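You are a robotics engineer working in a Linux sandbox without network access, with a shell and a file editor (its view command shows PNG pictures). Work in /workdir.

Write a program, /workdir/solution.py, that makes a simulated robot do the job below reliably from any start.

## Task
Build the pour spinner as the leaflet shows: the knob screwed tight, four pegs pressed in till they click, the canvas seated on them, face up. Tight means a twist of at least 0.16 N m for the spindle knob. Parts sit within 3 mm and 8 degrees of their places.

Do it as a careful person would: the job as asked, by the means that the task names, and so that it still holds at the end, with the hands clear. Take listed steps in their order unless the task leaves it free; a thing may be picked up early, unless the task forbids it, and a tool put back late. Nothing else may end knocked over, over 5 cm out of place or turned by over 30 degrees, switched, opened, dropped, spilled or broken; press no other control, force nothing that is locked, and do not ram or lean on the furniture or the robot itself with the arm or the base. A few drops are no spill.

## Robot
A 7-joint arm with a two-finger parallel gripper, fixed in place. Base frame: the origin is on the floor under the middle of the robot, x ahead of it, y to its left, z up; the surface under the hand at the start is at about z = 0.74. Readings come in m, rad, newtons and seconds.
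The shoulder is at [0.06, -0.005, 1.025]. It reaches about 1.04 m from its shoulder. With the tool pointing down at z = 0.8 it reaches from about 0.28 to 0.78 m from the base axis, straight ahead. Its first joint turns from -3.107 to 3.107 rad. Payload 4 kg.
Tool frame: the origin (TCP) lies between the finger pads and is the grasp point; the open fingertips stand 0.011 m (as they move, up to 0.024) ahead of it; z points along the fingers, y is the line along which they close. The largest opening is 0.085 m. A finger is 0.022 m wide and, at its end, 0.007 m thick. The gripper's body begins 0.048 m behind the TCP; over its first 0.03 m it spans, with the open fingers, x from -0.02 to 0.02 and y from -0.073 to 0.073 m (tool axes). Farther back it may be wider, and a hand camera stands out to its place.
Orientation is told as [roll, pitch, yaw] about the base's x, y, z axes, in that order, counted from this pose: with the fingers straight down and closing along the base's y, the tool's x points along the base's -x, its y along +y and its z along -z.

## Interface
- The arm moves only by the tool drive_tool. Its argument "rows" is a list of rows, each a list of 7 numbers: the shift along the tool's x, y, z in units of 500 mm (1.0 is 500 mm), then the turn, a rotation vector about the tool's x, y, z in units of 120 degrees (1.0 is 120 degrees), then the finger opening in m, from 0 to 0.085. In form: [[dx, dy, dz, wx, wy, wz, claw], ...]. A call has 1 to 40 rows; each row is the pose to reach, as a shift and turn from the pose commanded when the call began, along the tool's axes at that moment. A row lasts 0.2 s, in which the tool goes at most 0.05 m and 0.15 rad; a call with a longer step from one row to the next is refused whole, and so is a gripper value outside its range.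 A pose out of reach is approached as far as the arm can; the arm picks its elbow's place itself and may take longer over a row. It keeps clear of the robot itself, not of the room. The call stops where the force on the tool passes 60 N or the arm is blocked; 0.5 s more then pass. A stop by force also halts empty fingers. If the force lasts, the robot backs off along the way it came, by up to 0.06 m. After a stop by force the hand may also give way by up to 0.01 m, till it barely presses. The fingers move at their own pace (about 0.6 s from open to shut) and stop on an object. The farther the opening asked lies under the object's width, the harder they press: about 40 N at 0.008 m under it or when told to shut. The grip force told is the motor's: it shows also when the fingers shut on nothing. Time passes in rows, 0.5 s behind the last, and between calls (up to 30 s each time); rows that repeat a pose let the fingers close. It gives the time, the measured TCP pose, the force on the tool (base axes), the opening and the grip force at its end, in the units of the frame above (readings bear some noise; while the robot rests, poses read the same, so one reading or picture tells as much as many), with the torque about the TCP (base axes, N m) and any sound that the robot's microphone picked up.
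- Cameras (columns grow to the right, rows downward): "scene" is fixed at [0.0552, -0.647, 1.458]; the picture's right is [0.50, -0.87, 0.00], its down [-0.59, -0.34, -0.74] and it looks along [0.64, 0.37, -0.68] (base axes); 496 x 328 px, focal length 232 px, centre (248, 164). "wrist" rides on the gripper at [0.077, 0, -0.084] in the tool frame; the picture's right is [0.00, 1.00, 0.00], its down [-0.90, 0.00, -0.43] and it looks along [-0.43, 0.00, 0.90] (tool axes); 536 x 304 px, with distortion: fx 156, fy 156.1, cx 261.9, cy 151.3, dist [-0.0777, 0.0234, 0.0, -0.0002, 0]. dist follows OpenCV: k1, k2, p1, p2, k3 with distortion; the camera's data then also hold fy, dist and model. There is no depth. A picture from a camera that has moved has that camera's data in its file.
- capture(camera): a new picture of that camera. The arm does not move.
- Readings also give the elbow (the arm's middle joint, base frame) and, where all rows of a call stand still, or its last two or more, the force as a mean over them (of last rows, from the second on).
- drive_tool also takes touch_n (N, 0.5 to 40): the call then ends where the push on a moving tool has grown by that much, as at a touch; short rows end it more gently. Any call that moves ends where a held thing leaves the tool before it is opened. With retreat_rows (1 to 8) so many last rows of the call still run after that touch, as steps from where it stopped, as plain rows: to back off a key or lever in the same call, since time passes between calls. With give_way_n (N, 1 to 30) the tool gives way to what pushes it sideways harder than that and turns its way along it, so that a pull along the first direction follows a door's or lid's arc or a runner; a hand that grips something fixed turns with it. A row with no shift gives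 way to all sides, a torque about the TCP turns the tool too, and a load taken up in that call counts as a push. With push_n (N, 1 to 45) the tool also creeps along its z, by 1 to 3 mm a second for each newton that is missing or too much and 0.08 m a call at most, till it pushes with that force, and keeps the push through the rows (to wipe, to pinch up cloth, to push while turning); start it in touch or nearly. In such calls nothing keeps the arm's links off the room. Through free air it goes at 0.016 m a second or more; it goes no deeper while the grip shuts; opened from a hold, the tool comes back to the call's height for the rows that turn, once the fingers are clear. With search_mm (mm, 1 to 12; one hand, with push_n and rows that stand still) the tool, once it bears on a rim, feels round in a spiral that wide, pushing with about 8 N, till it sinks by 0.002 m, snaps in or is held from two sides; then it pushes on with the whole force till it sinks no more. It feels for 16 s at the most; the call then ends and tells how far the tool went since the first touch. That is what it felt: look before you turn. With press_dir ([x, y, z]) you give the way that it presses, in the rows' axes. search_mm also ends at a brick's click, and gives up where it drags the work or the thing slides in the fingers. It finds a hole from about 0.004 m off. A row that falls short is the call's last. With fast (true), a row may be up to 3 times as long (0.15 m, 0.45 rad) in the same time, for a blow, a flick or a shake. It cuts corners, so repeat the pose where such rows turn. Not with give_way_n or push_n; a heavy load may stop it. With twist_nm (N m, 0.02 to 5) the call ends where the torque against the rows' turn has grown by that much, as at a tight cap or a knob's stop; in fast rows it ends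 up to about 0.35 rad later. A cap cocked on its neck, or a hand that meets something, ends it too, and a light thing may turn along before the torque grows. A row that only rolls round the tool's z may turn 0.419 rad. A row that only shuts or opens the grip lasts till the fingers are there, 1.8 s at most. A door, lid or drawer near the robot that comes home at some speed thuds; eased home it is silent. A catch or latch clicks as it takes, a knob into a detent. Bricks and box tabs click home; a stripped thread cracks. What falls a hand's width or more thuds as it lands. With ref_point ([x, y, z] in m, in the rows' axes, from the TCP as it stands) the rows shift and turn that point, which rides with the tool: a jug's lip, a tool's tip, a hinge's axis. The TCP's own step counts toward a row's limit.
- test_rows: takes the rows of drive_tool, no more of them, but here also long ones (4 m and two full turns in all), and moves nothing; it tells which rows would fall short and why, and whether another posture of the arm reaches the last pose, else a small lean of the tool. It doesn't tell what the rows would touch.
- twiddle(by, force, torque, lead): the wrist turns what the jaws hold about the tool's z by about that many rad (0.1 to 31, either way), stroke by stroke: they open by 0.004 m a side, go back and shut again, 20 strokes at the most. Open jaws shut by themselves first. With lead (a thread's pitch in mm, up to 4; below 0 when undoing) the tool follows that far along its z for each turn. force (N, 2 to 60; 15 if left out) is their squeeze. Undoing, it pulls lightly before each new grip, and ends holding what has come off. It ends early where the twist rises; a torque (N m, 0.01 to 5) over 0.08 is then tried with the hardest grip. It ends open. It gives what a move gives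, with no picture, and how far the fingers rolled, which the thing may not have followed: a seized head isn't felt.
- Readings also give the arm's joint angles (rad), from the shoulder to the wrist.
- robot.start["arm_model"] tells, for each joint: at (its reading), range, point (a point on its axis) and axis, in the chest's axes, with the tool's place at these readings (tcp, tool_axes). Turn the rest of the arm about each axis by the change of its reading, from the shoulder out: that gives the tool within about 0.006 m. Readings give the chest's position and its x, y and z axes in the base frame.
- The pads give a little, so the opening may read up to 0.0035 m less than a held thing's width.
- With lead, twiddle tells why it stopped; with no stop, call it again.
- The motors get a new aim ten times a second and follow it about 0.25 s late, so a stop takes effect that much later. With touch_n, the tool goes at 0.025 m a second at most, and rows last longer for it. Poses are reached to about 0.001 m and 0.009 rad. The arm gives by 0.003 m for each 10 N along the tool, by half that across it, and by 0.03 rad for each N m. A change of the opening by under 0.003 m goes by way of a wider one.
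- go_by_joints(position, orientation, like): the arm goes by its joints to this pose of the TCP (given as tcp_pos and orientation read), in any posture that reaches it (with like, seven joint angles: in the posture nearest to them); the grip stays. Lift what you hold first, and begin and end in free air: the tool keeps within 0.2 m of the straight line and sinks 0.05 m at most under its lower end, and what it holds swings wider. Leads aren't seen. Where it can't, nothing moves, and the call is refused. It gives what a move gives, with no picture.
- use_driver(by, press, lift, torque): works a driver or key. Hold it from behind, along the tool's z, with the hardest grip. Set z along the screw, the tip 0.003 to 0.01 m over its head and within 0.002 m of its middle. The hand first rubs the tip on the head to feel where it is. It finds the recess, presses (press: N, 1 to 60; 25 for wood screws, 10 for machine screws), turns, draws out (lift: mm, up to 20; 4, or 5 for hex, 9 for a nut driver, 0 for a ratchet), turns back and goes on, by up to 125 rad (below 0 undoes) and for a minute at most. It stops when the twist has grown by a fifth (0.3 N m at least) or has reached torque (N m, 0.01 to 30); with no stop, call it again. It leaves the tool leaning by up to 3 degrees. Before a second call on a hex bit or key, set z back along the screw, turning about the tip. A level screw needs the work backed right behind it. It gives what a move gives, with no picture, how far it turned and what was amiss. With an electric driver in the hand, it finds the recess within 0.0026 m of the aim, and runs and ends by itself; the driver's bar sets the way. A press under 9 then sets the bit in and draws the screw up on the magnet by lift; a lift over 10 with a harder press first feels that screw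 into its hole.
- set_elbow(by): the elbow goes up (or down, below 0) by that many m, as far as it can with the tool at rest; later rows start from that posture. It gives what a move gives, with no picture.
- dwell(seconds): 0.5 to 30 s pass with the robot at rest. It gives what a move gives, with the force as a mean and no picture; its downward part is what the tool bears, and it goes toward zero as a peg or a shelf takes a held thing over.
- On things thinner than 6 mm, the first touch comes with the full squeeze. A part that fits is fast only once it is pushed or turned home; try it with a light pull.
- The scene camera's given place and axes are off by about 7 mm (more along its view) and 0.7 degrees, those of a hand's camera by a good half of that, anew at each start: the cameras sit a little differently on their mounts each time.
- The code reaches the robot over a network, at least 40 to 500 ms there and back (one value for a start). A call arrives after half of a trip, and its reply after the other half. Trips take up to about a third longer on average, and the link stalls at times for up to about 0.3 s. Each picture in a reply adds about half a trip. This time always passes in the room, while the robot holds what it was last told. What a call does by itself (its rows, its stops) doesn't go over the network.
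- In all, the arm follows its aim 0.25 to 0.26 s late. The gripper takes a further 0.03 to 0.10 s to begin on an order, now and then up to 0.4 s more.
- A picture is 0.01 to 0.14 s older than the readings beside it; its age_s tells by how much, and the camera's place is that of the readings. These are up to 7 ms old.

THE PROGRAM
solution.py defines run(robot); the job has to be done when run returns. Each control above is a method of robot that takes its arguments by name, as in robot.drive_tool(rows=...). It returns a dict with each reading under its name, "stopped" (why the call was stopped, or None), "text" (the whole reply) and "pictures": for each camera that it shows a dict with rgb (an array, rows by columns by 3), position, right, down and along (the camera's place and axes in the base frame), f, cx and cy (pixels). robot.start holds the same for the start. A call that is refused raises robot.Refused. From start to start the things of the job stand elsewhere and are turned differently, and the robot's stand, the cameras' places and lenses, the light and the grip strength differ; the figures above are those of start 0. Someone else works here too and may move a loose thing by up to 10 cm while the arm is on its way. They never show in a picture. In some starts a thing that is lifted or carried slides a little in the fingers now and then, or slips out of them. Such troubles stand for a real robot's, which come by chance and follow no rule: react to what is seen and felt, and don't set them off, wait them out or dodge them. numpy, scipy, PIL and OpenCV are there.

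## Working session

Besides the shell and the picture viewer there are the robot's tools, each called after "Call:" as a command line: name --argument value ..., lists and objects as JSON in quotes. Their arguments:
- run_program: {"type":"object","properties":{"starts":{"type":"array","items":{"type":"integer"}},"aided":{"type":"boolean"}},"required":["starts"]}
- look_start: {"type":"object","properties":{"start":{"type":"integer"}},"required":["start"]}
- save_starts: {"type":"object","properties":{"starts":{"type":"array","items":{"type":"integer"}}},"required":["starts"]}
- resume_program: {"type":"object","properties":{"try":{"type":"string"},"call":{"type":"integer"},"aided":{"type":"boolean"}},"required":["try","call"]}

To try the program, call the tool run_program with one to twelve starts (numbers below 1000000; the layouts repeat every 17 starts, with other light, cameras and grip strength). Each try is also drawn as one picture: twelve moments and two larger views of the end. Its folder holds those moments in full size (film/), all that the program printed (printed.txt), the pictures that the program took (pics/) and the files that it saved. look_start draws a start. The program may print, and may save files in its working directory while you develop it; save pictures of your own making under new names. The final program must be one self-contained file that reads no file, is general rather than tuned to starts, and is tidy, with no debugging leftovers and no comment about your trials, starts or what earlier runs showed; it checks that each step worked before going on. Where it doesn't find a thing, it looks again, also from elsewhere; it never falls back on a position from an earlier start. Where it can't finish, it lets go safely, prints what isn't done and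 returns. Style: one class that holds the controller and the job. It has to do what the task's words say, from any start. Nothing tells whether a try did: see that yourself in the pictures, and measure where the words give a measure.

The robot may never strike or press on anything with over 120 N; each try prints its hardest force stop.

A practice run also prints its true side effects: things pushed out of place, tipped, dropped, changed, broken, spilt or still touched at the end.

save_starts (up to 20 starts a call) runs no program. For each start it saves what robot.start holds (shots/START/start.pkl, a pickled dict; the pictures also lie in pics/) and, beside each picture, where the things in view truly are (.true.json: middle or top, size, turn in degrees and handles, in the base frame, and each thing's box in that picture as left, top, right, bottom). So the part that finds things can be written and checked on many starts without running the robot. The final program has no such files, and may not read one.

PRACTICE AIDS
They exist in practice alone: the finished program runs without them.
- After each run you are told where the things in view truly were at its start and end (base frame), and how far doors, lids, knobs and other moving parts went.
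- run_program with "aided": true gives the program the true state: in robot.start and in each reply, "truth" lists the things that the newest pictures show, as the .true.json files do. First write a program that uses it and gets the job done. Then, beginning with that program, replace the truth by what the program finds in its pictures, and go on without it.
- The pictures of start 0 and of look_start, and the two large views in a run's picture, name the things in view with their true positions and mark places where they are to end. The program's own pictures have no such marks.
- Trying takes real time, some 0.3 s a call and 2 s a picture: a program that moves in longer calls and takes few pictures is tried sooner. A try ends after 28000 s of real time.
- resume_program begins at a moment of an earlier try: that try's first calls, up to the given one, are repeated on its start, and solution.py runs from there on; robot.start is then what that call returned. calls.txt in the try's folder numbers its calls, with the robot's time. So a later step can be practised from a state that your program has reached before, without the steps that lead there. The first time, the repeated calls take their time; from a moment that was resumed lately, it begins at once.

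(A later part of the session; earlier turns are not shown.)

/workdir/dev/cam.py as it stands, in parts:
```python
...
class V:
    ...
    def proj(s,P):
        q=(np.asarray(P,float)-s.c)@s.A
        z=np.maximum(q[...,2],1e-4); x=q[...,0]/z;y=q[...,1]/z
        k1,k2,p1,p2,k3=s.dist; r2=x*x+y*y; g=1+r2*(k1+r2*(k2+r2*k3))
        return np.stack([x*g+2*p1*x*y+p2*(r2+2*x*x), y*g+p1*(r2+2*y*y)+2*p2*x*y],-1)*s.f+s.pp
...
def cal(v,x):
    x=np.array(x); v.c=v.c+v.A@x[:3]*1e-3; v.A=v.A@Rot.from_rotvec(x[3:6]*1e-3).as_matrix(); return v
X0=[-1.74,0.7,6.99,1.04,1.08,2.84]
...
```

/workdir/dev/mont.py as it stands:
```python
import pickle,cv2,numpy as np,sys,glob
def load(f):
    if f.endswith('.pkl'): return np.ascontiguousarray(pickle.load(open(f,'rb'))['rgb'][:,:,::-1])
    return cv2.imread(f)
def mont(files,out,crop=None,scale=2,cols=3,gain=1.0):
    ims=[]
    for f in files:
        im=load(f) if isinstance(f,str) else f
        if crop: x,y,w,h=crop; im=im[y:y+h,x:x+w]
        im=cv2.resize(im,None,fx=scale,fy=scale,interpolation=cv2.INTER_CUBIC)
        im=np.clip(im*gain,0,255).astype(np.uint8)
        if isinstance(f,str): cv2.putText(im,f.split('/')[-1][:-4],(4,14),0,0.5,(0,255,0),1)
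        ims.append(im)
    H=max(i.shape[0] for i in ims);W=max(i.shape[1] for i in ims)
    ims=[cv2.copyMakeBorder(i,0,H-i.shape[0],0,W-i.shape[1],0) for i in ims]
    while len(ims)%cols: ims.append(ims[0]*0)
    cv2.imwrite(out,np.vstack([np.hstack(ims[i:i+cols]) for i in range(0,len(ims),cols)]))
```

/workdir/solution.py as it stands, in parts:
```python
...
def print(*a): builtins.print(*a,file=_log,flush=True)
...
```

View /workdir/v/a.png

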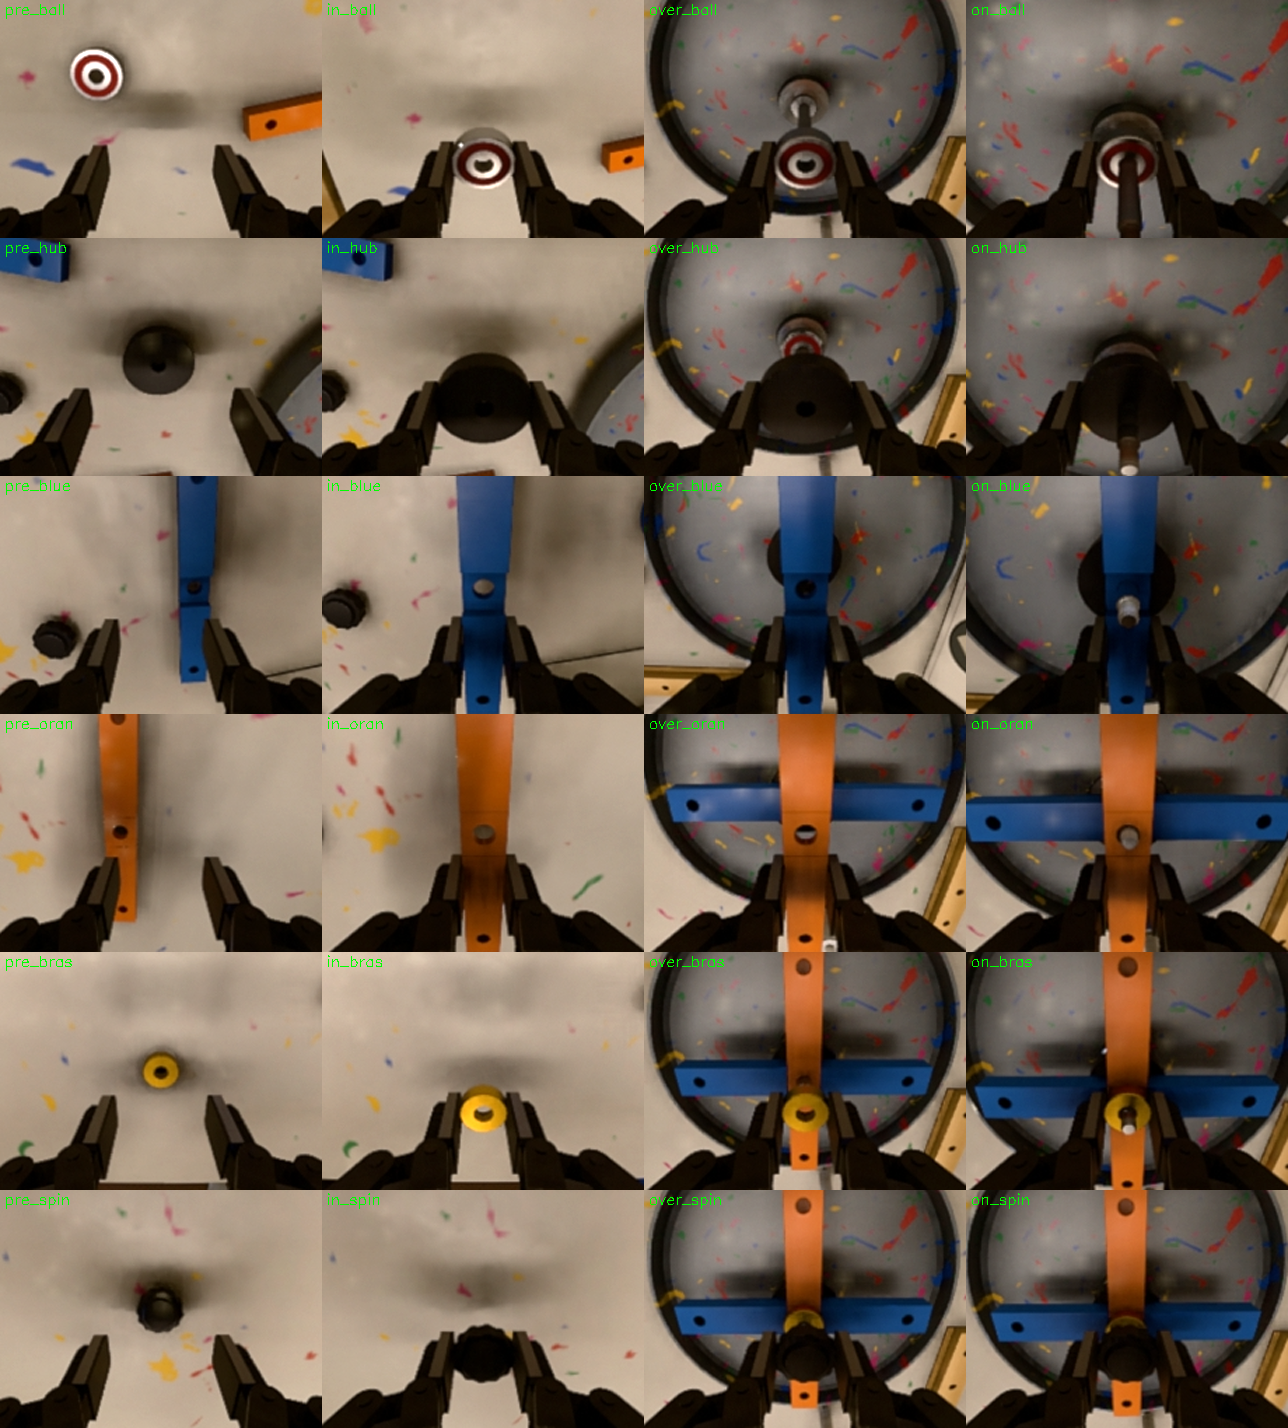

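View /workdir/v/b.png

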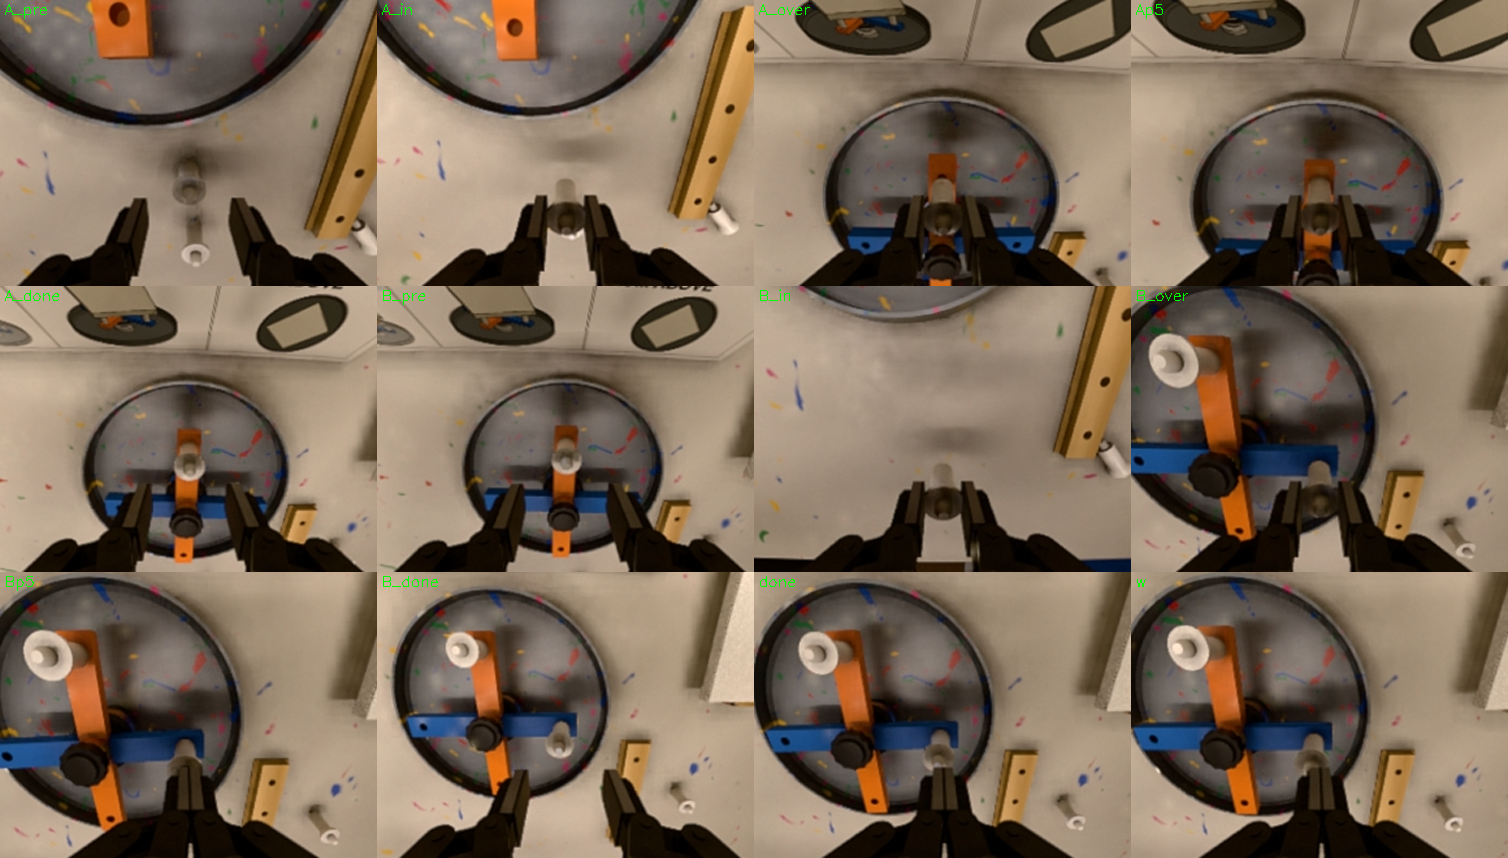

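```bash
cd /workdir; python -c "
import pickle,numpy as np,json
np.set_printoptions(precision=3,suppress=True,linewidth=200)
s=pickle.load(open('shots/0/start.pkl','rb'))
print(s.keys()); print(s['arm_model'])
print({k:v for k,v in s['pictures']['wrist'].items() if k!='rgb'})
for i in range(17):
    s=pickle.load(open(f'shots/{i}/start.pkl','rb'))
    T=json.load(open(f'shots/{i}/pics/000_scene.true.json'))['things']
    sh=np.array(s['arm_model']['joints'][0]['point'])[:2] if 'joints' in s['arm_model'] else 0
    print(i,s['tcp_pos'],s['orientation'],np.array(s['joint angles']),sh, s['chest position'])
    print('    ',[(t['name'].split()[0][:4]+t['name'].split()[-1][:3],round(float(np.hypot(t['centre'][0]-0.06,t['centre'][1])),2),int((t['yaw']-np.degrees(np.arctan2(t['centre'][1],t['centre'][0]-0.06))+180)%360-180) if 'arm' in t['name'] or t['tilt']>10 else '') for t in T if np.hypot(t['centre'][0]-0.06,t['centre'][1])>0.7 or t['tilt']>10])
"; cat runs/012_start7/solution.py | tail -50
```

```text
dict_keys(['stopped', 'text', 'time_s', 'tcp_pos', 'orientation', 'ft_force', 'moment', 'grip_width', 'gripper_force', 'joint angles', 'elbow', 'chest position', 'chest axes', 'pictures', 'arm_model'])
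{'at': [0.06248, 0.22323, 0.37577, 1.55195, -0.08273, 1.3823, -2.82167], 'range': [[-3.05433, 3.05433], [-2.19911, 2.19911], [-3.05433, 3.05433], [0.03491, 2.53073], [-3.05433, 3.05433], [-2.04204, 2.04204], [-3.05433, 3.05433]], 'point': [[0.06, 0.0, -0.1284], [0.0603, -0.0054, 0.0], [0.1072, -0.0088, 0.2052], [0.1556, 0.0002, 0.4098], [0.3518, -0.0582, 0.3702], [0.4506, -0.0908, 0.3504], [0.4507, -0.0907, 0.1829]], 'axis': [[0.0, 0.0, 1.0], [-0.0625, 0.998, 0.0], [-0.2209, -0.0138, -0.9752], [0.2991, 0.9508, -0.0812], [-0.9323, 0.3093, 0.1875], [0.3149, 0.9491, 0.0], [0.0, 0.0, 1.0]], 'slides': [False, False, False, False, False, False, False], 'tcp': [0.4507, -0.0907, 0.0409], 'tool_axes': [[-1.0, 0.0004, 0.0], [0.0004, 1.0, 0.0], [0.0, 0.0, -1.0]]}
{'position': array([ 0.374, -0.09 ,  1.151]), 'right': array([ 0.001,  1.   , -0.   ]), 'down': array([ 0.903, -0.001,  0.43 ]), 'along': array([ 0.43 , -0.   , -0.903]), 'f': 156.0, 'cx': 261.9, 'cy': 151.3, 'fy': 156.1, 'dist': array([-0.078,  0.023,  0.   , -0.   ,  0.   ]), 'model': 'radial', 'age_s': 0.021}
0 [0.4507, -0.0907, 1.0657] [0.0, 0.0, 0.0] [ 0.063  0.223  0.375  1.552 -0.082  1.382 -2.822] 0 [-0.0, -0.0001, 1.0247]
     [('bluearm', 0.71, -104), ('squacan', 0.91, ''), ('canvpeg', 0.72, ''), ('canvpeg', 0.62, 171)]
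1 [0.3971, -0.2721, 1.0865] [0.0, 0.0, 0.0] [-0.365  0.298  0.447  1.395 -0.127  1.477 -2.335] 0 [0.0, 0.0001, 1.0248]
     [('squacan', 0.96, ''), ('canvpeg', 0.89, '')]
2 [0.4789, 0.2562, 1.0811] [0.0, 0.0, 0.0] [ 0.38   0.454 -0.286  1.178  0.124  1.525  2.498] 0 [0.0, -0.0, 1.0249]
     [('brascol', 0.71, ''), ('squacan', 0.87, ''), ('canvpeg', 0.86, ''), ('spourin', 0.76, '')]
3 [0.4815, -0.2524, 1.0069] [0.0, 0.0, 0.0] [-0.208  0.49   0.541  1.395 -0.253  1.325 -2.384] 0 [-0.0, -0.0, 1.0248]
     [('squacan', 0.97, ''), ('canvpeg', 0.91, ''), ('pegrac', 0.78, '')]
4 [0.4179, -0.1264, 1.0773] [0.0, 0.0, 0.0] [ 0.206  0.18   0.67   1.592 -0.113  1.408 -2.667] 0 [-0.0001, 0.0001, 1.0249]
     [('ballbea', 0.79, ''), ('squacan', 0.83, ''), ('canvpeg', 0.72, '')]
5 [0.5124, -0.1806, 0.9839] [0.0, 0.0, 0.0] [ 0.047  0.527  0.695  1.463 -0.344  1.276 -2.461] 0 [0.0001, 0.0, 1.0247]
     [('squacan', 0.81, ''), ('canvpeg', 0.64, 174), ('canvpeg', 0.74, ''), ('canvres', 0.81, ''), ('pourlea', 0.84, '')]
6 [0.363, -0.3446, 0.9897] [0.0, 0.0, 0.0] [-0.827  0.403  0.037  1.534 -0.016  1.206 -2.276] 0 [-0.0, -0.0, 1.0247]
     [('hubdis', 0.71, ''), ('brascol', 0.72, ''), ('squacan', 0.85, ''), ('canvpeg', 0.71, ''), ('canvpeg', 0.78, 64)]
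7 [0.5409, -0.0539, 1.0212] [0.0, 0.0, 0.0] [ 0.335  0.494  0.731  1.393 -0.33   1.377 -2.742] 0 [-0.0, -0.0, 1.0248]
     [('ballbea', 0.83, ''), ('squacan', 0.76, ''), ('pourlea', 0.86, '')]
8 [0.52, 0.0722, 1.0179] [0.0, 0.0, 0.0] [-0.408  0.565 -0.951  1.426  0.459  1.382  2.588] 0 [0.0001, 0.0001, 1.0246]
     [('squacan', 0.91, ''), ('canvpeg', 0.76, ''), ('canvpeg', 0.85, ''), ('bluebot', 0.85, '')]
9 [0.4743, 0.1048, 1.0875] [0.002, -0.002, -0.002] [-0.464  0.504 -1.187  1.374  0.464  1.564  2.463] 0 [0.0001, 0.0001, 1.0248]
     [('squacan', 0.79, ''), ('canvpeg', 0.85, '')]
10 [0.458, -0.2928, 1.0599] [0.0, -0.002, 0.0] [-0.337  0.464  0.504  1.251 -0.22   1.477 -2.325] 0 [0.0, 0.0, 1.0247]
     [('oranarm', 0.7, 174), ('canvpeg', 0.74, ''), ('canvpeg', 0.83, ''), ('canvpeg', 0.71, '')]
11 [0.27, -0.3719, 1.041] [0.0, 0.0, 0.0] [-1.038  0.295  0.03   1.524 -0.009  1.325 -2.073] 0 [-0.0002, -0.0001, 1.0248]
     [('squacan', 0.89, ''), ('canvpeg', 0.91, '')]
12 [0.4107, -0.1199, 1.083] [0.0, 0.0, 0.0] [ 0.201  0.152  0.634  1.6   -0.091  1.421 -2.698] 0 [0.0001, 0.0, 1.0249]
     [('squacan', 0.97, ''), ('canvpeg', 0.85, '')]
13 [0.4292, 0.1879, 1.0509] [0.0, 0.0, 0.0] [ 0.017  0.319 -0.621  1.522  0.188  1.36   2.487] 0 [0.0001, -0.0, 1.0248]
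     [('squacan', 0.87, ''), ('canvpeg', 0.73, -52)]
14 [0.5388, -0.0703, 1.0266] [0.0, 0.0, 0.0] [ 0.304  0.492  0.74   1.381 -0.33   1.395 -2.707] 0 [-0.0, 0.0, 1.0248]
     [('squacan', 0.89, ''), ('canvpeg', 0.84, -149), ('canvpeg', 0.7, ''), ('canvpeg', 0.95, ''), ('bluebot', 0.85, '')]
15 [0.4211, 0.1849, 1.0726] [0.0, 0.0, 0.0] [ 0.038  0.279 -0.579  1.494  0.154  1.414  2.517] 0 [-0.0002, 0.0, 1.0248]
     [('squacan', 0.84, ''), ('canvpeg', 0.87, ''), ('canvpeg', 0.81, '')]
16 [0.4496, -0.0967, 1.0546] [0.0, 0.0, 0.0] [ 0.225  0.244  0.609  1.587 -0.143  1.356 -2.74 ] 0 [0.0002, 0.0001, 1.0248]
     [('hubdis', 0.71, ''), ('oranarm', 0.78, 153), ('squacan', 0.85, '')]
        rep = s.r.capture(camera=cam)
        pic = dict(rep['pictures'][cam]); pic['tcp']=s.p; pic['R']=s.R; pic['truth']=rep.get('truth'); pic['width']=s.rep.get('grip_width'); pic['q']=s.q
        pickle.dump(pic, open(f'{name}.pkl', 'wb'))
        s.truth=rep.get('truth')
        return pic
    def settle(s,p,R=None,tol=0.0007):
        p=np.array(p,float); R=s.Rc if R is None else R
        if np.linalg.norm(p-s.pc)>1e-4: s.go(p,R)
        for i in range(4):
            if np.linalg.norm((s.p-p)[:2])<tol and abs(s.p[2]-p[2])<0.001: break
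            s.pc=s.pc+0.7*(s.p-s.pc); s.Rc=s.Rc@Rot.from_rotvec(0.7*rv(s.Rc.T@s.R)).as_matrix(); s.go(p,R)
    def find(s,name,near=None):
        L=[t for t in s.truth if name in t['name']]
        if near is not None: L.sort(key=lambda t:np.linalg.norm(np.array(t['centre'][:2])-np.array(near[:2])))
        return L[0] if L else None
    def tell(s,name,near=None):
        t=s.find(name,near); print('   TRUE',name,t and (t['centre'],t['yaw'],t['tilt'],t['foot_top_z']))
        return t
    def fly(s,p,R,claw=None,z=0.93):
        if claw is not None: s.claw=claw
        pts=[([s.pc[0],s.pc[1],max(z,s.pc[2])],s.Rc,s.claw),([p[0],p[1],max(z,p[2])],R,s.claw),(p,R,s.claw)]
        rows=s.rows(pts)
        s.take(s.r.drive_tool(rows=rows)); s.pc,s.Rc=np.array(p,float),R; s.show('fly')
        if s.rep['stopped'] or np.linalg.norm(s.p-s.pc)>0.008: print(s.rep['text'][:300]); s.sync()
def tip(w): return 0.0105+np.sqrt(0.0571**2-(0.0376-(0.085-w)/2)**2)-0.043
def Y(yaw,tilt=0): return rot(0,tilt,np.pi+yaw)
import builtins
_log=open('log.txt','w')
def print(*a): builtins.print(*a,file=_log,flush=True)
def side(psi,al):
    z=np.array([np.cos(psi)*np.cos(al),np.sin(psi)*np.cos(al),-np.sin(al)]); x=np.array([np.sin(psi),-np.cos(psi),0])
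    return np.array([x,np.cross(z,x),z]).T
def run(robot):
    b = B(robot); b.truth=robot.start['truth']
    t=b.tell('square'); c=np.array(t['centre']); u=np.radians(t['yaw']+90)
    b.go([0.5,-0.2,0.95], Y(-1.6 if b.q[6]<0 else 1.6),claw=0.04); b.go([0.5,-0.3,0.95], Y(0))
    psi=u-np.pi/4; d=np.array([np.cos(psi),np.sin(psi),0]); corner=c-d*0.106; al=np.radians(21)
    R=side(psi,al); tipc=corner+d*0.017+[0,0,-0.001]; g=tipc-R[:,2]*0.024
    b.go(g-d*0.04+[0,0,0.12],R); b.go(g-d*0.04,touch_n=4); b.snap('pre'); b.snap('pres','scene'); b.tell('square')
    b.settle(g); b.snap('at'); b.tell('square')
    for w in [0.03,0.024,0.02]:
        b.go(claw=w); b.snap('c'); b.tell('square')
    b.go(claw=0,hold=2); b.snap('closed'); b.tell('square'); b.tell('rest'); b.snap('closeds','scene')
    for dz in [0.015,0.03,0.05,0.08]:
        b.go(g+[0,0,dz],step=0.008); b.snap('l'); b.tell('square'); b.tell('rest')
    b.snap('lifts','scene')
    R=side(psi,0); b.go(g+[0,0,0.12],R); b.snap('level'); t=b.tell('square'); print('in tool',b.R.T@(np.array(t['centre'])-b.p),'expected z',0.024+0.089, 'yaw',np.degrees(psi)+45-90)
    b.snap('levels','scene')
    sc=robot.start['pictures']['scene']['position']
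    R=Rot.from_rotvec(d*1.9).as_matrix()@side(psi,0); b.go([0.4,-0.45,1.12],R); b.snap('under','scene'); b.snap('underw')
```

```bash
cd /workdir; mkdir -p src; cat > dev/survey_exp.py <<'EOF'
import numpy as np, pickle
from scipy.spatial.transform import Rotation as Rot
DOWN=np.array([0,0,-1.0]); SH=np.array([0.06,0,1.025])
def turn(v): return Rot.from_rotvec(v).as_matrix()
def rv(R): return Rot.from_matrix(R).as_rotvec()
def wrap(a): return (a+np.pi)%(2*np.pi)-np.pi
def heading(a): return np.array([np.cos(a),np.sin(a),0])
def hand(tw,lean=0,toward=0):
    return turn(lean*heading(toward-np.pi/2))@np.array([heading(tw),heading(tw-np.pi/2),DOWN]).T
def split(R):
    ax=np.cross(DOWN,R[:,2]); s=np.linalg.norm(ax); sw=ax/max(s,1e-12)*np.arctan2(s,-R[2,2])
    x=turn(-sw)@R[:,0]; return sw,np.arctan2(x[1],x[0])
class B:
    def __init__(s,r):
        s.r=r; s.read(r.start); s.ap,s.aR=s.p.copy(),s.R.copy(); s.V=[]
        for c,pic in r.start['pictures'].items(): s.keep(c,pic,r.start.get('truth'))
    def keep(s,c,pic,truth): s.V.append(dict(pic,cam=c,tcp=s.p,R=s.R,q=s.q,truth=truth,width=0.085))
    def read(s,rep):
        s.p=np.array(rep['tcp_pos']); s.R=Rot.from_euler('xyz',rep['orientation']).as_matrix()@np.diag([-1.,1,-1]); s.q=np.array(rep['joint angles']); s.rep=rep
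    def go(s,p,R):
        s0,t0=split(s.aR); s1,t1=split(R)
        a0=np.arctan2(s.ap[1],s.ap[0]-0.06); a1=np.arctan2(p[1],p[0]-0.06)
        t0=a0+s.q[6]+wrap(t0-a0-s.q[6]); t1=a1+wrap(t1-a1)
        n=int(max(np.linalg.norm(p-s.ap)/0.045,(abs(t1-t0)+np.linalg.norm(s1-s0))/0.14))+1
        P=[(s.ap+(p-s.ap)*k,turn(s0+(s1-s0)*k)@hand(t0+(t1-t0)*k)) for k in np.arange(1,n+1)/n]
        for i in range(0,n,20):
            rows=[[*map(float,s.aR.T@(a-s.ap)/0.5),*map(float,rv(s.aR.T@b)/np.radians(120)),0.085] for a,b in P[i:i+20]]
            s.read(s.r.drive_tool(rows=rows)); s.ap,s.aR=P[i:i+20][-1]
            e=np.linalg.norm(s.p-s.ap)
            if e>0.008 or s.rep['stopped']: print('short',e,s.rep['stopped'],s.q); s.ap,s.aR=s.p,s.R
            s.ap=s.ap+0.5*(s.p-s.ap); s.aR=s.aR@turn(0.5*rv(s.aR.T@s.R))
    def snap(s,c='wrist'):
        rep=s.r.capture(camera=c); s.keep(c,rep['pictures'][c],rep.get('truth'))
def run(robot):
    b=B(robot)
    T=[np.array(t['centre']) for t in robot.start['truth'] if t['name']=='spinner base'][0]
    side=1 if b.q[6]>0 else -1
    L=[(-0.10,0.22,0.95,2.2*side,0.3,-1.57*side),(-0.05,0.15,0.94,1.2*side,0.3,3.14),
       (-0.22,0.38,0.96,0,0,0),(-0.02,0.38,0.97,0,0.45,0),(-0.02,0.15,0.97,0,0.4,0),(-0.22,0.12,0.96,-0.5*side,0,0),
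       (-0.08,-0.02,0.95,-1.6*side,0.25,1.57*side),(-0.22,-0.12,0.96,-0.6*side,0,0),(-0.04,-0.12,0.97,0,0.4,0),(-0.06,-0.27,0.97,0,0.45,-0.5),(-0.24,-0.29,0.96,-0.2,0.1,-1.57)]
    for dx,dy,z,tw,lean,to in L:
        p=np.array([T[0]+dx,T[1]+dy,z]); R=hand(tw,lean,to)
        while np.linalg.norm(p-0.31*R[:,2]-SH)>0.72: p[:2]-=0.01*(p-SH)[:2]/np.linalg.norm((p-SH)[:2])
        b.go(p,R); b.snap()
    b.snap('scene')
    pickle.dump(b.V,open('survey.pkl','wb'))
EOF
cp dev/survey_exp.py solution.py
```

```text
(no output)
```

Call:
run_program --starts '[102,103,104,105,106,107,108,109,110]' --aided true

```text
start 102: the program crashed; ended at 0 s after 0 calls; force stops 0; side effects: none; picture: runs/013_start102/film.png
truly, at the start (base frame, m): ball bearing middle [0.501, 0.108, 0.745], turned -154.0 degrees; hub disc middle [0.684, -0.111, 0.747], turned -69.0 degrees; brass collar middle [0.331, -0.234, 0.745], turned 91.0 degrees; blue spinner arm middle [0.771, 0.033, 0.747], turned -102.0 degrees; orange spinner arm middle [0.519, -0.042, 0.747], turned 103.0 degrees; square canvas middle [0.719, -0.624, 0.788], turned -89.0 degrees; canvas peg middle [0.486, -0.575, 0.767], turned -162.0 degrees; canvas peg middle [0.371, -0.54, 0.75], turned 111.0 degrees; canvas peg middle [0.388, -0.355, 0.767], turned 135.0 degrees; canvas peg middle [0.451, -0.349, 0.767], turned -141.0 degrees; spindle knob middle [0.654, 0.019, 0.749], turned 99.0 degrees
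truly, at the end (base frame, m): ball bearing middle [0.501, 0.108, 0.745], turned -154.0 degrees; hub disc middle [0.684, -0.111, 0.747], turned -69.0 degrees; brass collar middle [0.331, -0.234, 0.745], turned 91.0 degrees; blue spinner arm middle [0.771, 0.033, 0.747], turned -102.0 degrees; orange spinner arm middle [0.519, -0.042, 0.747], turned 103.0 degrees; square canvas middle [0.719, -0.624, 0.788], turned -89.0 degrees; canvas peg middle [0.486, -0.575, 0.767], turned -162.0 degrees; canvas peg middle [0.371, -0.54, 0.75], turned 111.0 degrees; canvas peg middle [0.388, -0.355, 0.767], turned 135.0 degrees; canvas peg middle [0.451, -0.349, 0.767], turned -141.0 degrees; spindle knob middle [0.654, 0.019, 0.749], turned 99.0 degrees
Traceback (most recent call last):
  File "solution.py", line 36, in run
    T=[np.array(t['centre']) for t in robot.start['truth'] if t['name']=='spinner base'][0]
      ~~~~~~~~~~~~~~~~~~~~~~~~~~~~~~~~~~~~~~~~~~~~~~~~~~~~~~~~~~~~~~~~~~~~~~~~~~~~~~~~~~^^^
IndexError: list index out of range

start 103: the program crashed; ended at 0 s after 0 calls; force stops 0; side effects: none; picture: runs/013_start103/film.png
truly, at the start (base frame, m): ball bearing middle [0.474, -0.147, 0.745], turned -57.0 degrees; hub disc middle [0.348, -0.086, 0.747], turned 93.0 degrees; brass collar middle [0.657, -0.133, 0.745], turned -20.0 degrees; blue spinner arm middle [0.611, -0.191, 0.747], turned -1.0 degrees; orange spinner arm middle [0.641, -0.011, 0.747], turned 80.0 degrees; square canvas middle [0.672, -0.743, 0.788], turned -97.0 degrees; canvas peg middle [0.393, -0.524, 0.767], turned 2.0 degrees; canvas peg middle [0.697, -0.623, 0.767], turned -118.0 degrees; canvas peg middle [0.338, -0.574, 0.767], turned -3.0 degrees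; canvas peg middle [0.362, -0.431, 0.767], turned -117.0 degrees; spindle knob middle [0.717, -0.037, 0.749], turned 9.0 degrees; blue squeeze bottle middle [0.906, -0.01, 0.819], turned -90.0 degrees
truly, at the end (base frame, m): ball bearing middle [0.474, -0.147, 0.745], turned -57.0 degrees; hub disc middle [0.348, -0.086, 0.747], turned 93.0 degrees; brass collar middle [0.657, -0.133, 0.745], turned -20.0 degrees; blue spinner arm middle [0.611, -0.191, 0.747], turned -1.0 degrees; orange spinner arm middle [0.641, -0.011, 0.747], turned 80.0 degrees; square canvas middle [0.672, -0.743, 0.788], turned -97.0 degrees; canvas peg middle [0.393, -0.524, 0.767], turned 2.0 degrees; canvas peg middle [0.697, -0.623, 0.767], turned -118.0 degrees; canvas peg middle [0.338, -0.574, 0.767], turned -3.0 degrees; canvas peg middle [0.362, -0.431, 0.767], turned -117.0 degrees; spindle knob middle [0.717, -0.037, 0.749], turned 9.0 degrees; blue squeeze bottle middle [0.906, -0.01, 0.819], turned -90.0 degrees
Traceback (most recent call last):
  File "solution.py", line 36, in run
    T=[np.array(t['centre']) for t in robot.start['truth'] if t['name']=='spinner base'][0]
      ~~~~~~~~~~~~~~~~~~~~~~~~~~~~~~~~~~~~~~~~~~~~~~~~~~~~~~~~~~~~~~~~~~~~~~~~~~~~~~~~~~^^^
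IndexError: list index out of range

start 104: the program ran to its end; ended at 28 s after 23 calls; force stops 0; side effects: none; picture: runs/013_start104/film.png
truly, at the start (base frame, m): ball bearing middle [0.65, -0.036, 0.745], turned -69.0 degrees; hub disc middle [0.49, -0.119, 0.747], turned 169.0 degrees; blue spinner arm middle [0.626, -0.121, 0.747], turned 24.0 degrees; orange spinner arm middle [0.709, 0.178, 0.747], turned -119.0 degrees; square canvas middle [0.596, -0.685, 0.788], turned -103.0 degrees; canvas peg middle [0.715, -0.558, 0.767], turned -69.0 degrees; canvas peg middle [0.438, -0.473, 0.767], turned 22.0 degrees; canvas peg middle [0.431, -0.289, 0.767], turned -28.0 degrees; canvas peg middle [0.479, -0.553, 0.767], turned -116.0 degrees; spindle knob middle [0.5, -0.032, 0.749], turned 26.0 degrees; peg rack middle [0.656, -0.51, 0.748], turned -90.0 degrees; spinner base middle [0.671, -0.32, 0.785], turned -90.0 degrees; canvas rest middle [0.596, -0.685, 0.76], turned -103.0 degrees
truly, at the end (base frame, m): ball bearing middle [0.65, -0.036, 0.745], turned -69.0 degrees; hub disc middle [0.49, -0.119, 0.747], turned 169.0 degrees; blue spinner arm middle [0.626, -0.121, 0.747], turned 24.0 degrees; orange spinner arm middle [0.709, 0.178, 0.747], turned -119.0 degrees; square canvas middle [0.596, -0.685, 0.788], turned -103.0 degrees; canvas peg middle [0.438, -0.473, 0.767], turned 22.0 degrees; canvas peg middle [0.431, -0.289, 0.767], turned -28.0 degrees; canvas peg middle [0.479, -0.553, 0.767], turned -116.0 degrees; spindle knob middle [0.5, -0.032, 0.749], turned 26.0 degrees; canvas rest middle [0.596, -0.685, 0.76], turned -103.0 degrees; peg rack middle [0.656, -0.51, 0.748], turned -90.0 degrees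; spinner base middle [0.671, -0.32, 0.785], turned -90.0 degrees

start 105: the program ran to its end; ended at 29 s after 23 calls; force stops 0; side effects: none; picture: runs/013_start105/film.png
truly, at the start (base frame, m): ball bearing middle [0.738, 0.089, 0.745], turned -31.0 degrees; hub disc middle [0.659, 0.054, 0.747], turned -111.0 degrees; brass collar middle [0.497, -0.188, 0.745], turned 148.0 degrees; blue spinner arm middle [0.511, -0.061, 0.747], turned -47.0 degrees; orange spinner arm middle [0.68, -0.151, 0.747], turned -150.0 degrees; square canvas middle [0.693, -0.736, 0.788], turned -88.0 degrees; canvas peg middle [0.443, -0.493, 0.767], turned -70.0 degrees; canvas peg middle [0.432, -0.444, 0.767], turned 71.0 degrees; canvas peg middle [0.419, -0.569, 0.767], turned 69.0 degrees; spindle knob middle [0.662, -0.054, 0.749], turned -112.0 degrees; spinner base middle [0.621, -0.37, 0.785], turned -90.0 degrees
truly, at the end (base frame, m): ball bearing middle [0.738, 0.089, 0.745], turned -31.0 degrees; hub disc middle [0.659, 0.054, 0.747], turned -111.0 degrees; brass collar middle [0.497, -0.188, 0.745], turned 148.0 degrees; blue spinner arm middle [0.511, -0.061, 0.747], turned -47.0 degrees; orange spinner arm middle [0.68, -0.151, 0.747], turned -150.0 degrees; square canvas middle [0.693, -0.736, 0.788], turned -88.0 degrees; canvas peg middle [0.443, -0.493, 0.767], turned -70.0 degrees; canvas peg middle [0.432, -0.444, 0.767], turned 71.0 degrees; canvas peg middle [0.419, -0.569, 0.767], turned 69.0 degrees; spindle knob middle [0.662, -0.054, 0.749], turned -112.0 degrees; peg rack middle [0.606, -0.56, 0.748], turned -90.0 degrees; canvas rest middle [0.693, -0.736, 0.76], turned -88.0 degrees; spinner base middle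 [0.621, -0.37, 0.785], turned -90.0 degrees

start 106: the program crashed; ended at 0 s after 0 calls; force stops 0; side effects: none; picture: runs/013_start106/film.png
truly, at the start (base frame, m): ball bearing middle [0.84, 0.095, 0.745], turned -86.0 degrees; hub disc middle [0.653, -0.128, 0.747], turned -88.0 degrees; brass collar middle [0.575, 0.015, 0.745], turned -152.0 degrees; blue spinner arm middle [0.612, -0.048, 0.747], turned 169.0 degrees; orange spinner arm middle [0.426, -0.119, 0.747], turned 63.0 degrees; square canvas middle [0.636, -0.603, 0.788], turned -94.0 degrees; canvas peg middle [0.421, -0.517, 0.767], turned 179.0 degrees; canvas peg middle [0.398, -0.288, 0.767], turned -52.0 degrees; canvas peg middle [0.365, -0.414, 0.767], turned -97.0 degrees; canvas peg middle [0.598, -0.483, 0.767], turned -55.0 degrees; spindle knob middle [0.744, 0.07, 0.749], turned 11.0 degrees; spout ring middle [0.572, 0.513, 0.753], turned -65.0 degrees
truly, at the end (base frame, m): ball bearing middle [0.84, 0.095, 0.745], turned -86.0 degrees; hub disc middle [0.653, -0.128, 0.747], turned -88.0 degrees; brass collar middle [0.575, 0.015, 0.745], turned -152.0 degrees; blue spinner arm middle [0.612, -0.048, 0.747], turned 169.0 degrees; orange spinner arm middle [0.426, -0.119, 0.747], turned 63.0 degrees; square canvas middle [0.636, -0.603, 0.788], turned -94.0 degrees; canvas peg middle [0.421, -0.517, 0.767], turned 179.0 degrees; canvas peg middle [0.398, -0.288, 0.767], turned -52.0 degrees; canvas peg middle [0.365, -0.414, 0.767], turned -97.0 degrees; canvas peg middle [0.598, -0.483, 0.767], turned -55.0 degrees; spindle knob middle [0.744, 0.07, 0.749], turned 11.0 degrees; spout ring middle [0.572, 0.513, 0.753], turned -65.0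 degrees
Traceback (most recent call last):
  File "solution.py", line 36, in run
    T=[np.array(t['centre']) for t in robot.start['truth'] if t['name']=='spinner base'][0]
      ~~~~~~~~~~~~~~~~~~~~~~~~~~~~~~~~~~~~~~~~~~~~~~~~~~~~~~~~~~~~~~~~~~~~~~~~~~~~~~~~~~^^^
IndexError: list index out of range

start 107: the program ran to its end; ended at 32 s after 23 calls; force stops 0; side effects: none; picture: runs/013_start107/film.png
truly, at the start (base frame, m): ball bearing middle [0.593, 0.428, 0.745], turned 144.0 degrees; hub disc middle [0.685, 0.263, 0.747], turned -155.0 degrees; brass collar middle [0.367, 0.07, 0.745], turned 21.0 degrees; blue spinner arm middle [0.62, 0.119, 0.747], turned -7.0 degrees; orange spinner arm middle [0.5, 0.288, 0.747], turned 14.0 degrees; square canvas middle [0.743, -0.432, 0.788], turned -76.0 degrees; canvas peg middle [0.649, -0.251, 0.75], turned 151.0 degrees; canvas peg middle [0.55, -0.372, 0.767], turned -34.0 degrees; canvas peg middle [0.761, -0.242, 0.767], turned -59.0 degrees; canvas peg middle [0.425, -0.102, 0.767], turned -39.0 degrees; spindle knob middle [0.425, 0.128, 0.749], turned -161.0 degrees; spinner base middle [0.621, -0.07, 0.785], turned -90.0 degrees; peg rack middle [0.6, -0.3, 0.748], turned -86.0 degrees; pour spinner leaflet middle [0.895, -0.06, 0.873], turned -91.0 degrees
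truly, at the end (base frame, m): hub disc middle [0.685, 0.263, 0.747], turned -155.0 degrees; brass collar middle [0.367, 0.07, 0.745], turned 21.0 degrees; blue spinner arm middle [0.62, 0.119, 0.747], turned -7.0 degrees; orange spinner arm middle [0.5, 0.288, 0.747], turned 14.0 degrees; square canvas middle [0.743, -0.432, 0.788], turned -76.0 degrees; canvas peg middle [0.649, -0.251, 0.75], turned 151.0 degrees; canvas peg middle [0.55, -0.372, 0.767], turned -34.0 degrees; canvas peg middle [0.425, -0.102, 0.767], turned -39.0 degrees; spindle knob middle [0.425, 0.128, 0.749], turned -161.0 degrees; peg rack middle [0.6, -0.3, 0.748], turned -86.0 degrees; canvas rest middle [0.743, -0.432, 0.76], turned -76.0 degrees; spinner base middle [0.621, -0.07, 0.785], turned -90.0 degrees

start 108: the program crashed; ended at 0 s after 0 calls; force stops 0; side effects: none; picture: runs/013_start108/film.png
truly, at the start (base frame, m): ball bearing middle [0.768, -0.074, 0.745], turned -6.0 degrees; hub disc middle [0.769, 0.061, 0.747], turned -68.0 degrees; brass collar middle [0.76, -0.15, 0.745], turned 5.0 degrees; blue spinner arm middle [0.653, -0.069, 0.747], turned 70.0 degrees; orange spinner arm middle [0.41, -0.253, 0.747], turned 142.0 degrees; square canvas middle [0.61, -0.654, 0.788], turned -89.0 degrees; canvas peg middle [0.571, -0.493, 0.767], turned -89.0 degrees; canvas peg middle [0.49, -0.402, 0.767], turned -164.0 degrees; canvas peg middle [0.465, -0.504, 0.767], turned 69.0 degrees; canvas peg middle [0.674, -0.482, 0.75], turned 26.0 degrees; spindle knob middle [0.566, -0.003, 0.749], turned 25.0 degrees
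truly, at the end (base frame, m): ball bearing middle [0.768, -0.074, 0.745], turned -6.0 degrees; hub disc middle [0.769, 0.061, 0.747], turned -68.0 degrees; brass collar middle [0.76, -0.15, 0.745], turned 5.0 degrees; blue spinner arm middle [0.653, -0.069, 0.747], turned 70.0 degrees; orange spinner arm middle [0.41, -0.253, 0.747], turned 142.0 degrees; square canvas middle [0.61, -0.654, 0.788], turned -89.0 degrees; canvas peg middle [0.571, -0.493, 0.767], turned -89.0 degrees; canvas peg middle [0.49, -0.402, 0.767], turned -164.0 degrees; canvas peg middle [0.465, -0.504, 0.767], turned 69.0 degrees; canvas peg middle [0.674, -0.482, 0.75], turned 26.0 degrees; spindle knob middle [0.566, -0.003, 0.749], turned 25.0 degrees
Traceback (most recent call last):
  File "solution.py", line 36, in run
    T=[np.array(t['centre']) for t in robot.start['truth'] if t['name']=='spinner base'][0]
      ~~~~~~~~~~~~~~~~~~~~~~~~~~~~~~~~~~~~~~~~~~~~~~~~~~~~~~~~~~~~~~~~~~~~~~~~~~~~~~~~~~^^^
IndexError: list index out of range

start 109: the program ran to its end; ended at 32 s after 23 calls; force stops 0; side effects: none; picture: runs/013_start109/film.png
truly, at the start (base frame, m): ball bearing middle [0.891, 0.057, 0.745], turned -1.0 degrees; hub disc middle [0.443, 0.219, 0.747], turned -23.0 degrees; brass collar middle [0.539, 0.002, 0.745], turned 11.0 degrees; blue spinner arm middle [0.344, 0.123, 0.747], turned -107.0 degrees; orange spinner arm middle [0.552, 0.092, 0.747], turned -27.0 degrees; square canvas middle [0.639, -0.495, 0.788], turned -74.0 degrees; canvas peg middle [0.42, -0.295, 0.767], turned 78.0 degrees; canvas peg middle [0.438, -0.196, 0.767], turned -10.0 degrees; canvas peg middle [0.428, -0.241, 0.767], turned 1.0 degrees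; canvas peg middle [0.377, -0.249, 0.767], turned 109.0 degrees; spindle knob middle [0.63, 0.293, 0.749], turned 32.0 degrees; spinner base middle [0.621, -0.17, 0.785], turned -90.0 degrees
truly, at the end (base frame, m): ball bearing middle [0.891, 0.057, 0.745], turned -1.0 degrees; hub disc middle [0.443, 0.219, 0.747], turned -23.0 degrees; brass collar middle [0.539, 0.002, 0.745], turned 11.0 degrees; blue spinner arm middle [0.344, 0.123, 0.747], turned -107.0 degrees; orange spinner arm middle [0.552, 0.092, 0.747], turned -27.0 degrees; square canvas middle [0.639, -0.495, 0.788], turned -74.0 degrees; canvas peg middle [0.42, -0.295, 0.767], turned 78.0 degrees; canvas peg middle [0.438, -0.196, 0.767], turned -10.0 degrees; canvas peg middle [0.428, -0.241, 0.767], turned 1.0 degrees; canvas peg middle [0.377, -0.249, 0.767], turned 109.0 degrees; spindle knob middle [0.63, 0.293, 0.749], turned 32.0 degrees; peg rack middle [0.606, -0.36, 0.748], turned -90.0 degrees; canvas rest middle [0.639, -0.495, 0.76], turned -74.0 degrees; spinner base middle [0.621, -0.17, 0.785], turned -90.0 degrees

start 110: the program ran to its end; ended at 31 s after 23 calls; force stops 0; side effects: none; picture: runs/013_start110/film.png
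truly, at the start (base frame, m): ball bearing middle [0.427, -0.212, 0.745], turned 37.0 degrees; hub disc middle [0.712, 0.097, 0.747], turned 175.0 degrees; brass collar middle [0.629, 0.062, 0.745], turned -35.0 degrees; blue spinner arm middle [0.498, 0.085, 0.747], turned -23.0 degrees; orange spinner arm middle [0.463, -0.056, 0.747], turned -38.0 degrees; square canvas middle [0.636, -0.703, 0.788], turned -86.0 degrees; canvas peg middle [0.449, -0.486, 0.767], turned -115.0 degrees; canvas peg middle [0.369, -0.288, 0.767], turned -104.0 degrees; canvas peg middle [0.746, -0.499, 0.767], turned -133.0 degrees; spindle knob middle [0.712, -0.003, 0.749], turned -10.0 degrees; spinner base middle [0.621, -0.32, 0.785], turned -90.0 degrees; peg rack middle [0.606, -0.51, 0.748], turned -90.0 degrees
truly, at the end (base frame, m): ball bearing middle [0.427, -0.212, 0.745], turned 37.0 degrees; hub disc middle [0.712, 0.097, 0.747], turned 175.0 degrees; brass collar middle [0.629, 0.062, 0.745], turned -35.0 degrees; blue spinner arm middle [0.498, 0.085, 0.747], turned -23.0 degrees; orange spinner arm middle [0.463, -0.056, 0.747], turned -38.0 degrees; square canvas middle [0.636, -0.703, 0.788], turned -86.0 degrees; canvas peg middle [0.449, -0.486, 0.767], turned -115.0 degrees; canvas peg middle [0.545, -0.582, 0.767], turned 103.0 degrees; canvas peg middle [0.369, -0.288, 0.767], turned -104.0 degrees; spindle knob middle [0.712, -0.003, 0.749], turned -10.0 degrees; peg rack middle [0.606, -0.51, 0.748], turned -90.0 degrees; canvas rest middle [0.636, -0.703, 0.76], turned -86.0 degrees; spinner base middle [0.621, -0.32, 0.785], turned -90.0 degrees
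```

```bash
cd /workdir; cat > src/a_geom.py <<'EOF'
"""Builds the pour spinner: bearing, hub, both arms, collar, knob, four pegs and the canvas."""
from types import SimpleNamespace as Record

import cv2
import numpy as np
from scipy.optimize import least_squares
from scipy.spatial.transform import Rotation

UP = np.array([0.0, 0.0, 1.0])
TABLE = 0.7405
OPEN = 0.085


# ---------------------------------------------------------------- geometry

def unit(v):
    return v / np.maximum(np.linalg.norm(v, axis=-1, keepdims=True), 1e-12)


def length(v):
    return float(np.linalg.norm(v))


def wrap(angle, period=2 * np.pi):
    return (angle + period / 2) % period - period / 2


def heading(angle):
    return np.array([np.cos(angle), np.sin(angle), 0.0])


def bearing_of(v):
    return float(np.arctan2(v[1], v[0]))


def turn(rotvec):
    return cv2.Rodrigues(np.asarray(rotvec, float))[0]


def rotvec_of(matrix):
    return Rotation.from_matrix(matrix[:3, :3]).as_rotvec()


def frame(position=(0, 0, 0), axes=np.eye(3)):
    pose = np.eye(4)
    pose[:3, :3], pose[:3, 3] = axes, position
    return pose


def upright(position, yaw=0.0):
    return frame(position, turn(yaw * UP))


def inverse(pose):
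    return frame(-pose[:3, :3].T @ pose[:3, 3], pose[:3, :3].T)


def carry(pose, points):
    return np.asarray(points) @ pose[:3, :3].T + pose[:3, 3]


def shifted(pose, by):
    return frame(pose[:3, 3] + by, pose[:3, :3])


def turned(pose, rotvec, about=None):
    """The pose turned about a point (its own origin unless given)."""
    about = pose[:3, 3] if about is None else about
    spin = turn(rotvec)
    return frame(about + spin @ (pose[:3, 3] - about), spin @ pose[:3, :3])


def swing(a, b):
    """The shortest rotation vector that takes direction a to direction b."""
    axis = np.cross(a, b)
    return unit(axis) * np.arctan2(length(axis), a @ b)


def tilt_of(pose):
    return float(np.arccos(np.clip(pose[2, 2], -1, 1)))


def hand(twist, lean=0.0, toward=0.0):
    """Tool axes: fingers down, camera on the side `twist`, then the tips leant `toward` a bearing."""
    down = np.array([heading(twist), heading(twist - np.pi / 2), -UP]).T
    return turn(lean * heading(toward - np.pi / 2)) @ down


def tip_ahead(width):
    """How far the fingertips stand ahead of the TCP at this opening."""
    return np.sqrt(0.0571 ** 2 - (width / 2 - 0.0049) ** 2) - 0.0325

EOF
cat > dev/vis0.py <<'EOF'
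import sys,pickle,json,glob
exec(open('/workdir/src/a_geom.py').read())
np.set_printoptions(precision=4, suppress=True, linewidth=200)
def box_points(x,y,z): return np.array([[a,b,c] for a in x for b in y for c in z],float)
def hand_pieces(width):
    tip,g=tip_ahead(width),width/2
    pieces=[box_points((-0.038,0.038),(-0.04,0.04),(-0.084,-0.073))]
    for s in (-1,1):
        pad=box_points((-0.011,0.011),(s*g,s*(g+0.008)),(tip-0.038,tip))
        heel=box_points((-0.0135,0.0135),(s*(g+0.004),s*(g+0.03)),(tip-0.062,tip-0.04))
        neck=box_points((-0.008,0.008),(s*(g+0.004),s*(g+0.016)),(tip-0.038,tip-0.02))
        link=box_points((-0.02,0.02),(s*(g+0.0005),s*(g+0.014)),(tip-0.052,tip-0.039))
        root=box_points((-0.02,0.02),(s*0.006,s*0.02),(-0.085,-0.075))
        knuckle=box_points((-0.0135,0.0135),(s*0.045,s*0.071),(-0.095,-0.075))
        pieces+=[pad,np.r_[neck,heel],np.r_[link,root],np.r_[heel,knuckle]]
    return pieces
EOF
python - <<'EOF'
exec(open('/workdir/dev/vis0.py').read())
sys.path.insert(0,'/workdir/dev')
from cam import V,cal,X0
from mont import mont
ims=[]
for n in ['c0','w60','w40','w20','w0']:
    v=cal(V(f'runs/004_start0/{n}.pkl'),X0); im=np.clip((v.rgb[:,:,::-1]/255.)**0.55*255,0,255).astype(np.uint8)
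    im=cv2.resize(im,None,fx=2,fy=2,interpolation=cv2.INTER_CUBIC)
    T=frame(v.pic['tcp'],v.pic['R'])
    for P in hand_pieces(v.pic['width']):
        uv=v.proj(carry(T,P)); cv2.polylines(im,[cv2.convexHull(np.round(uv*2+0.5).astype(np.int32))],True,(0,255,0),1)
    ims.append(im[330:,100:950])
mont(ims,'v/a.png',scale=1,cols=2)
EOF
```

```text
(no output)
```

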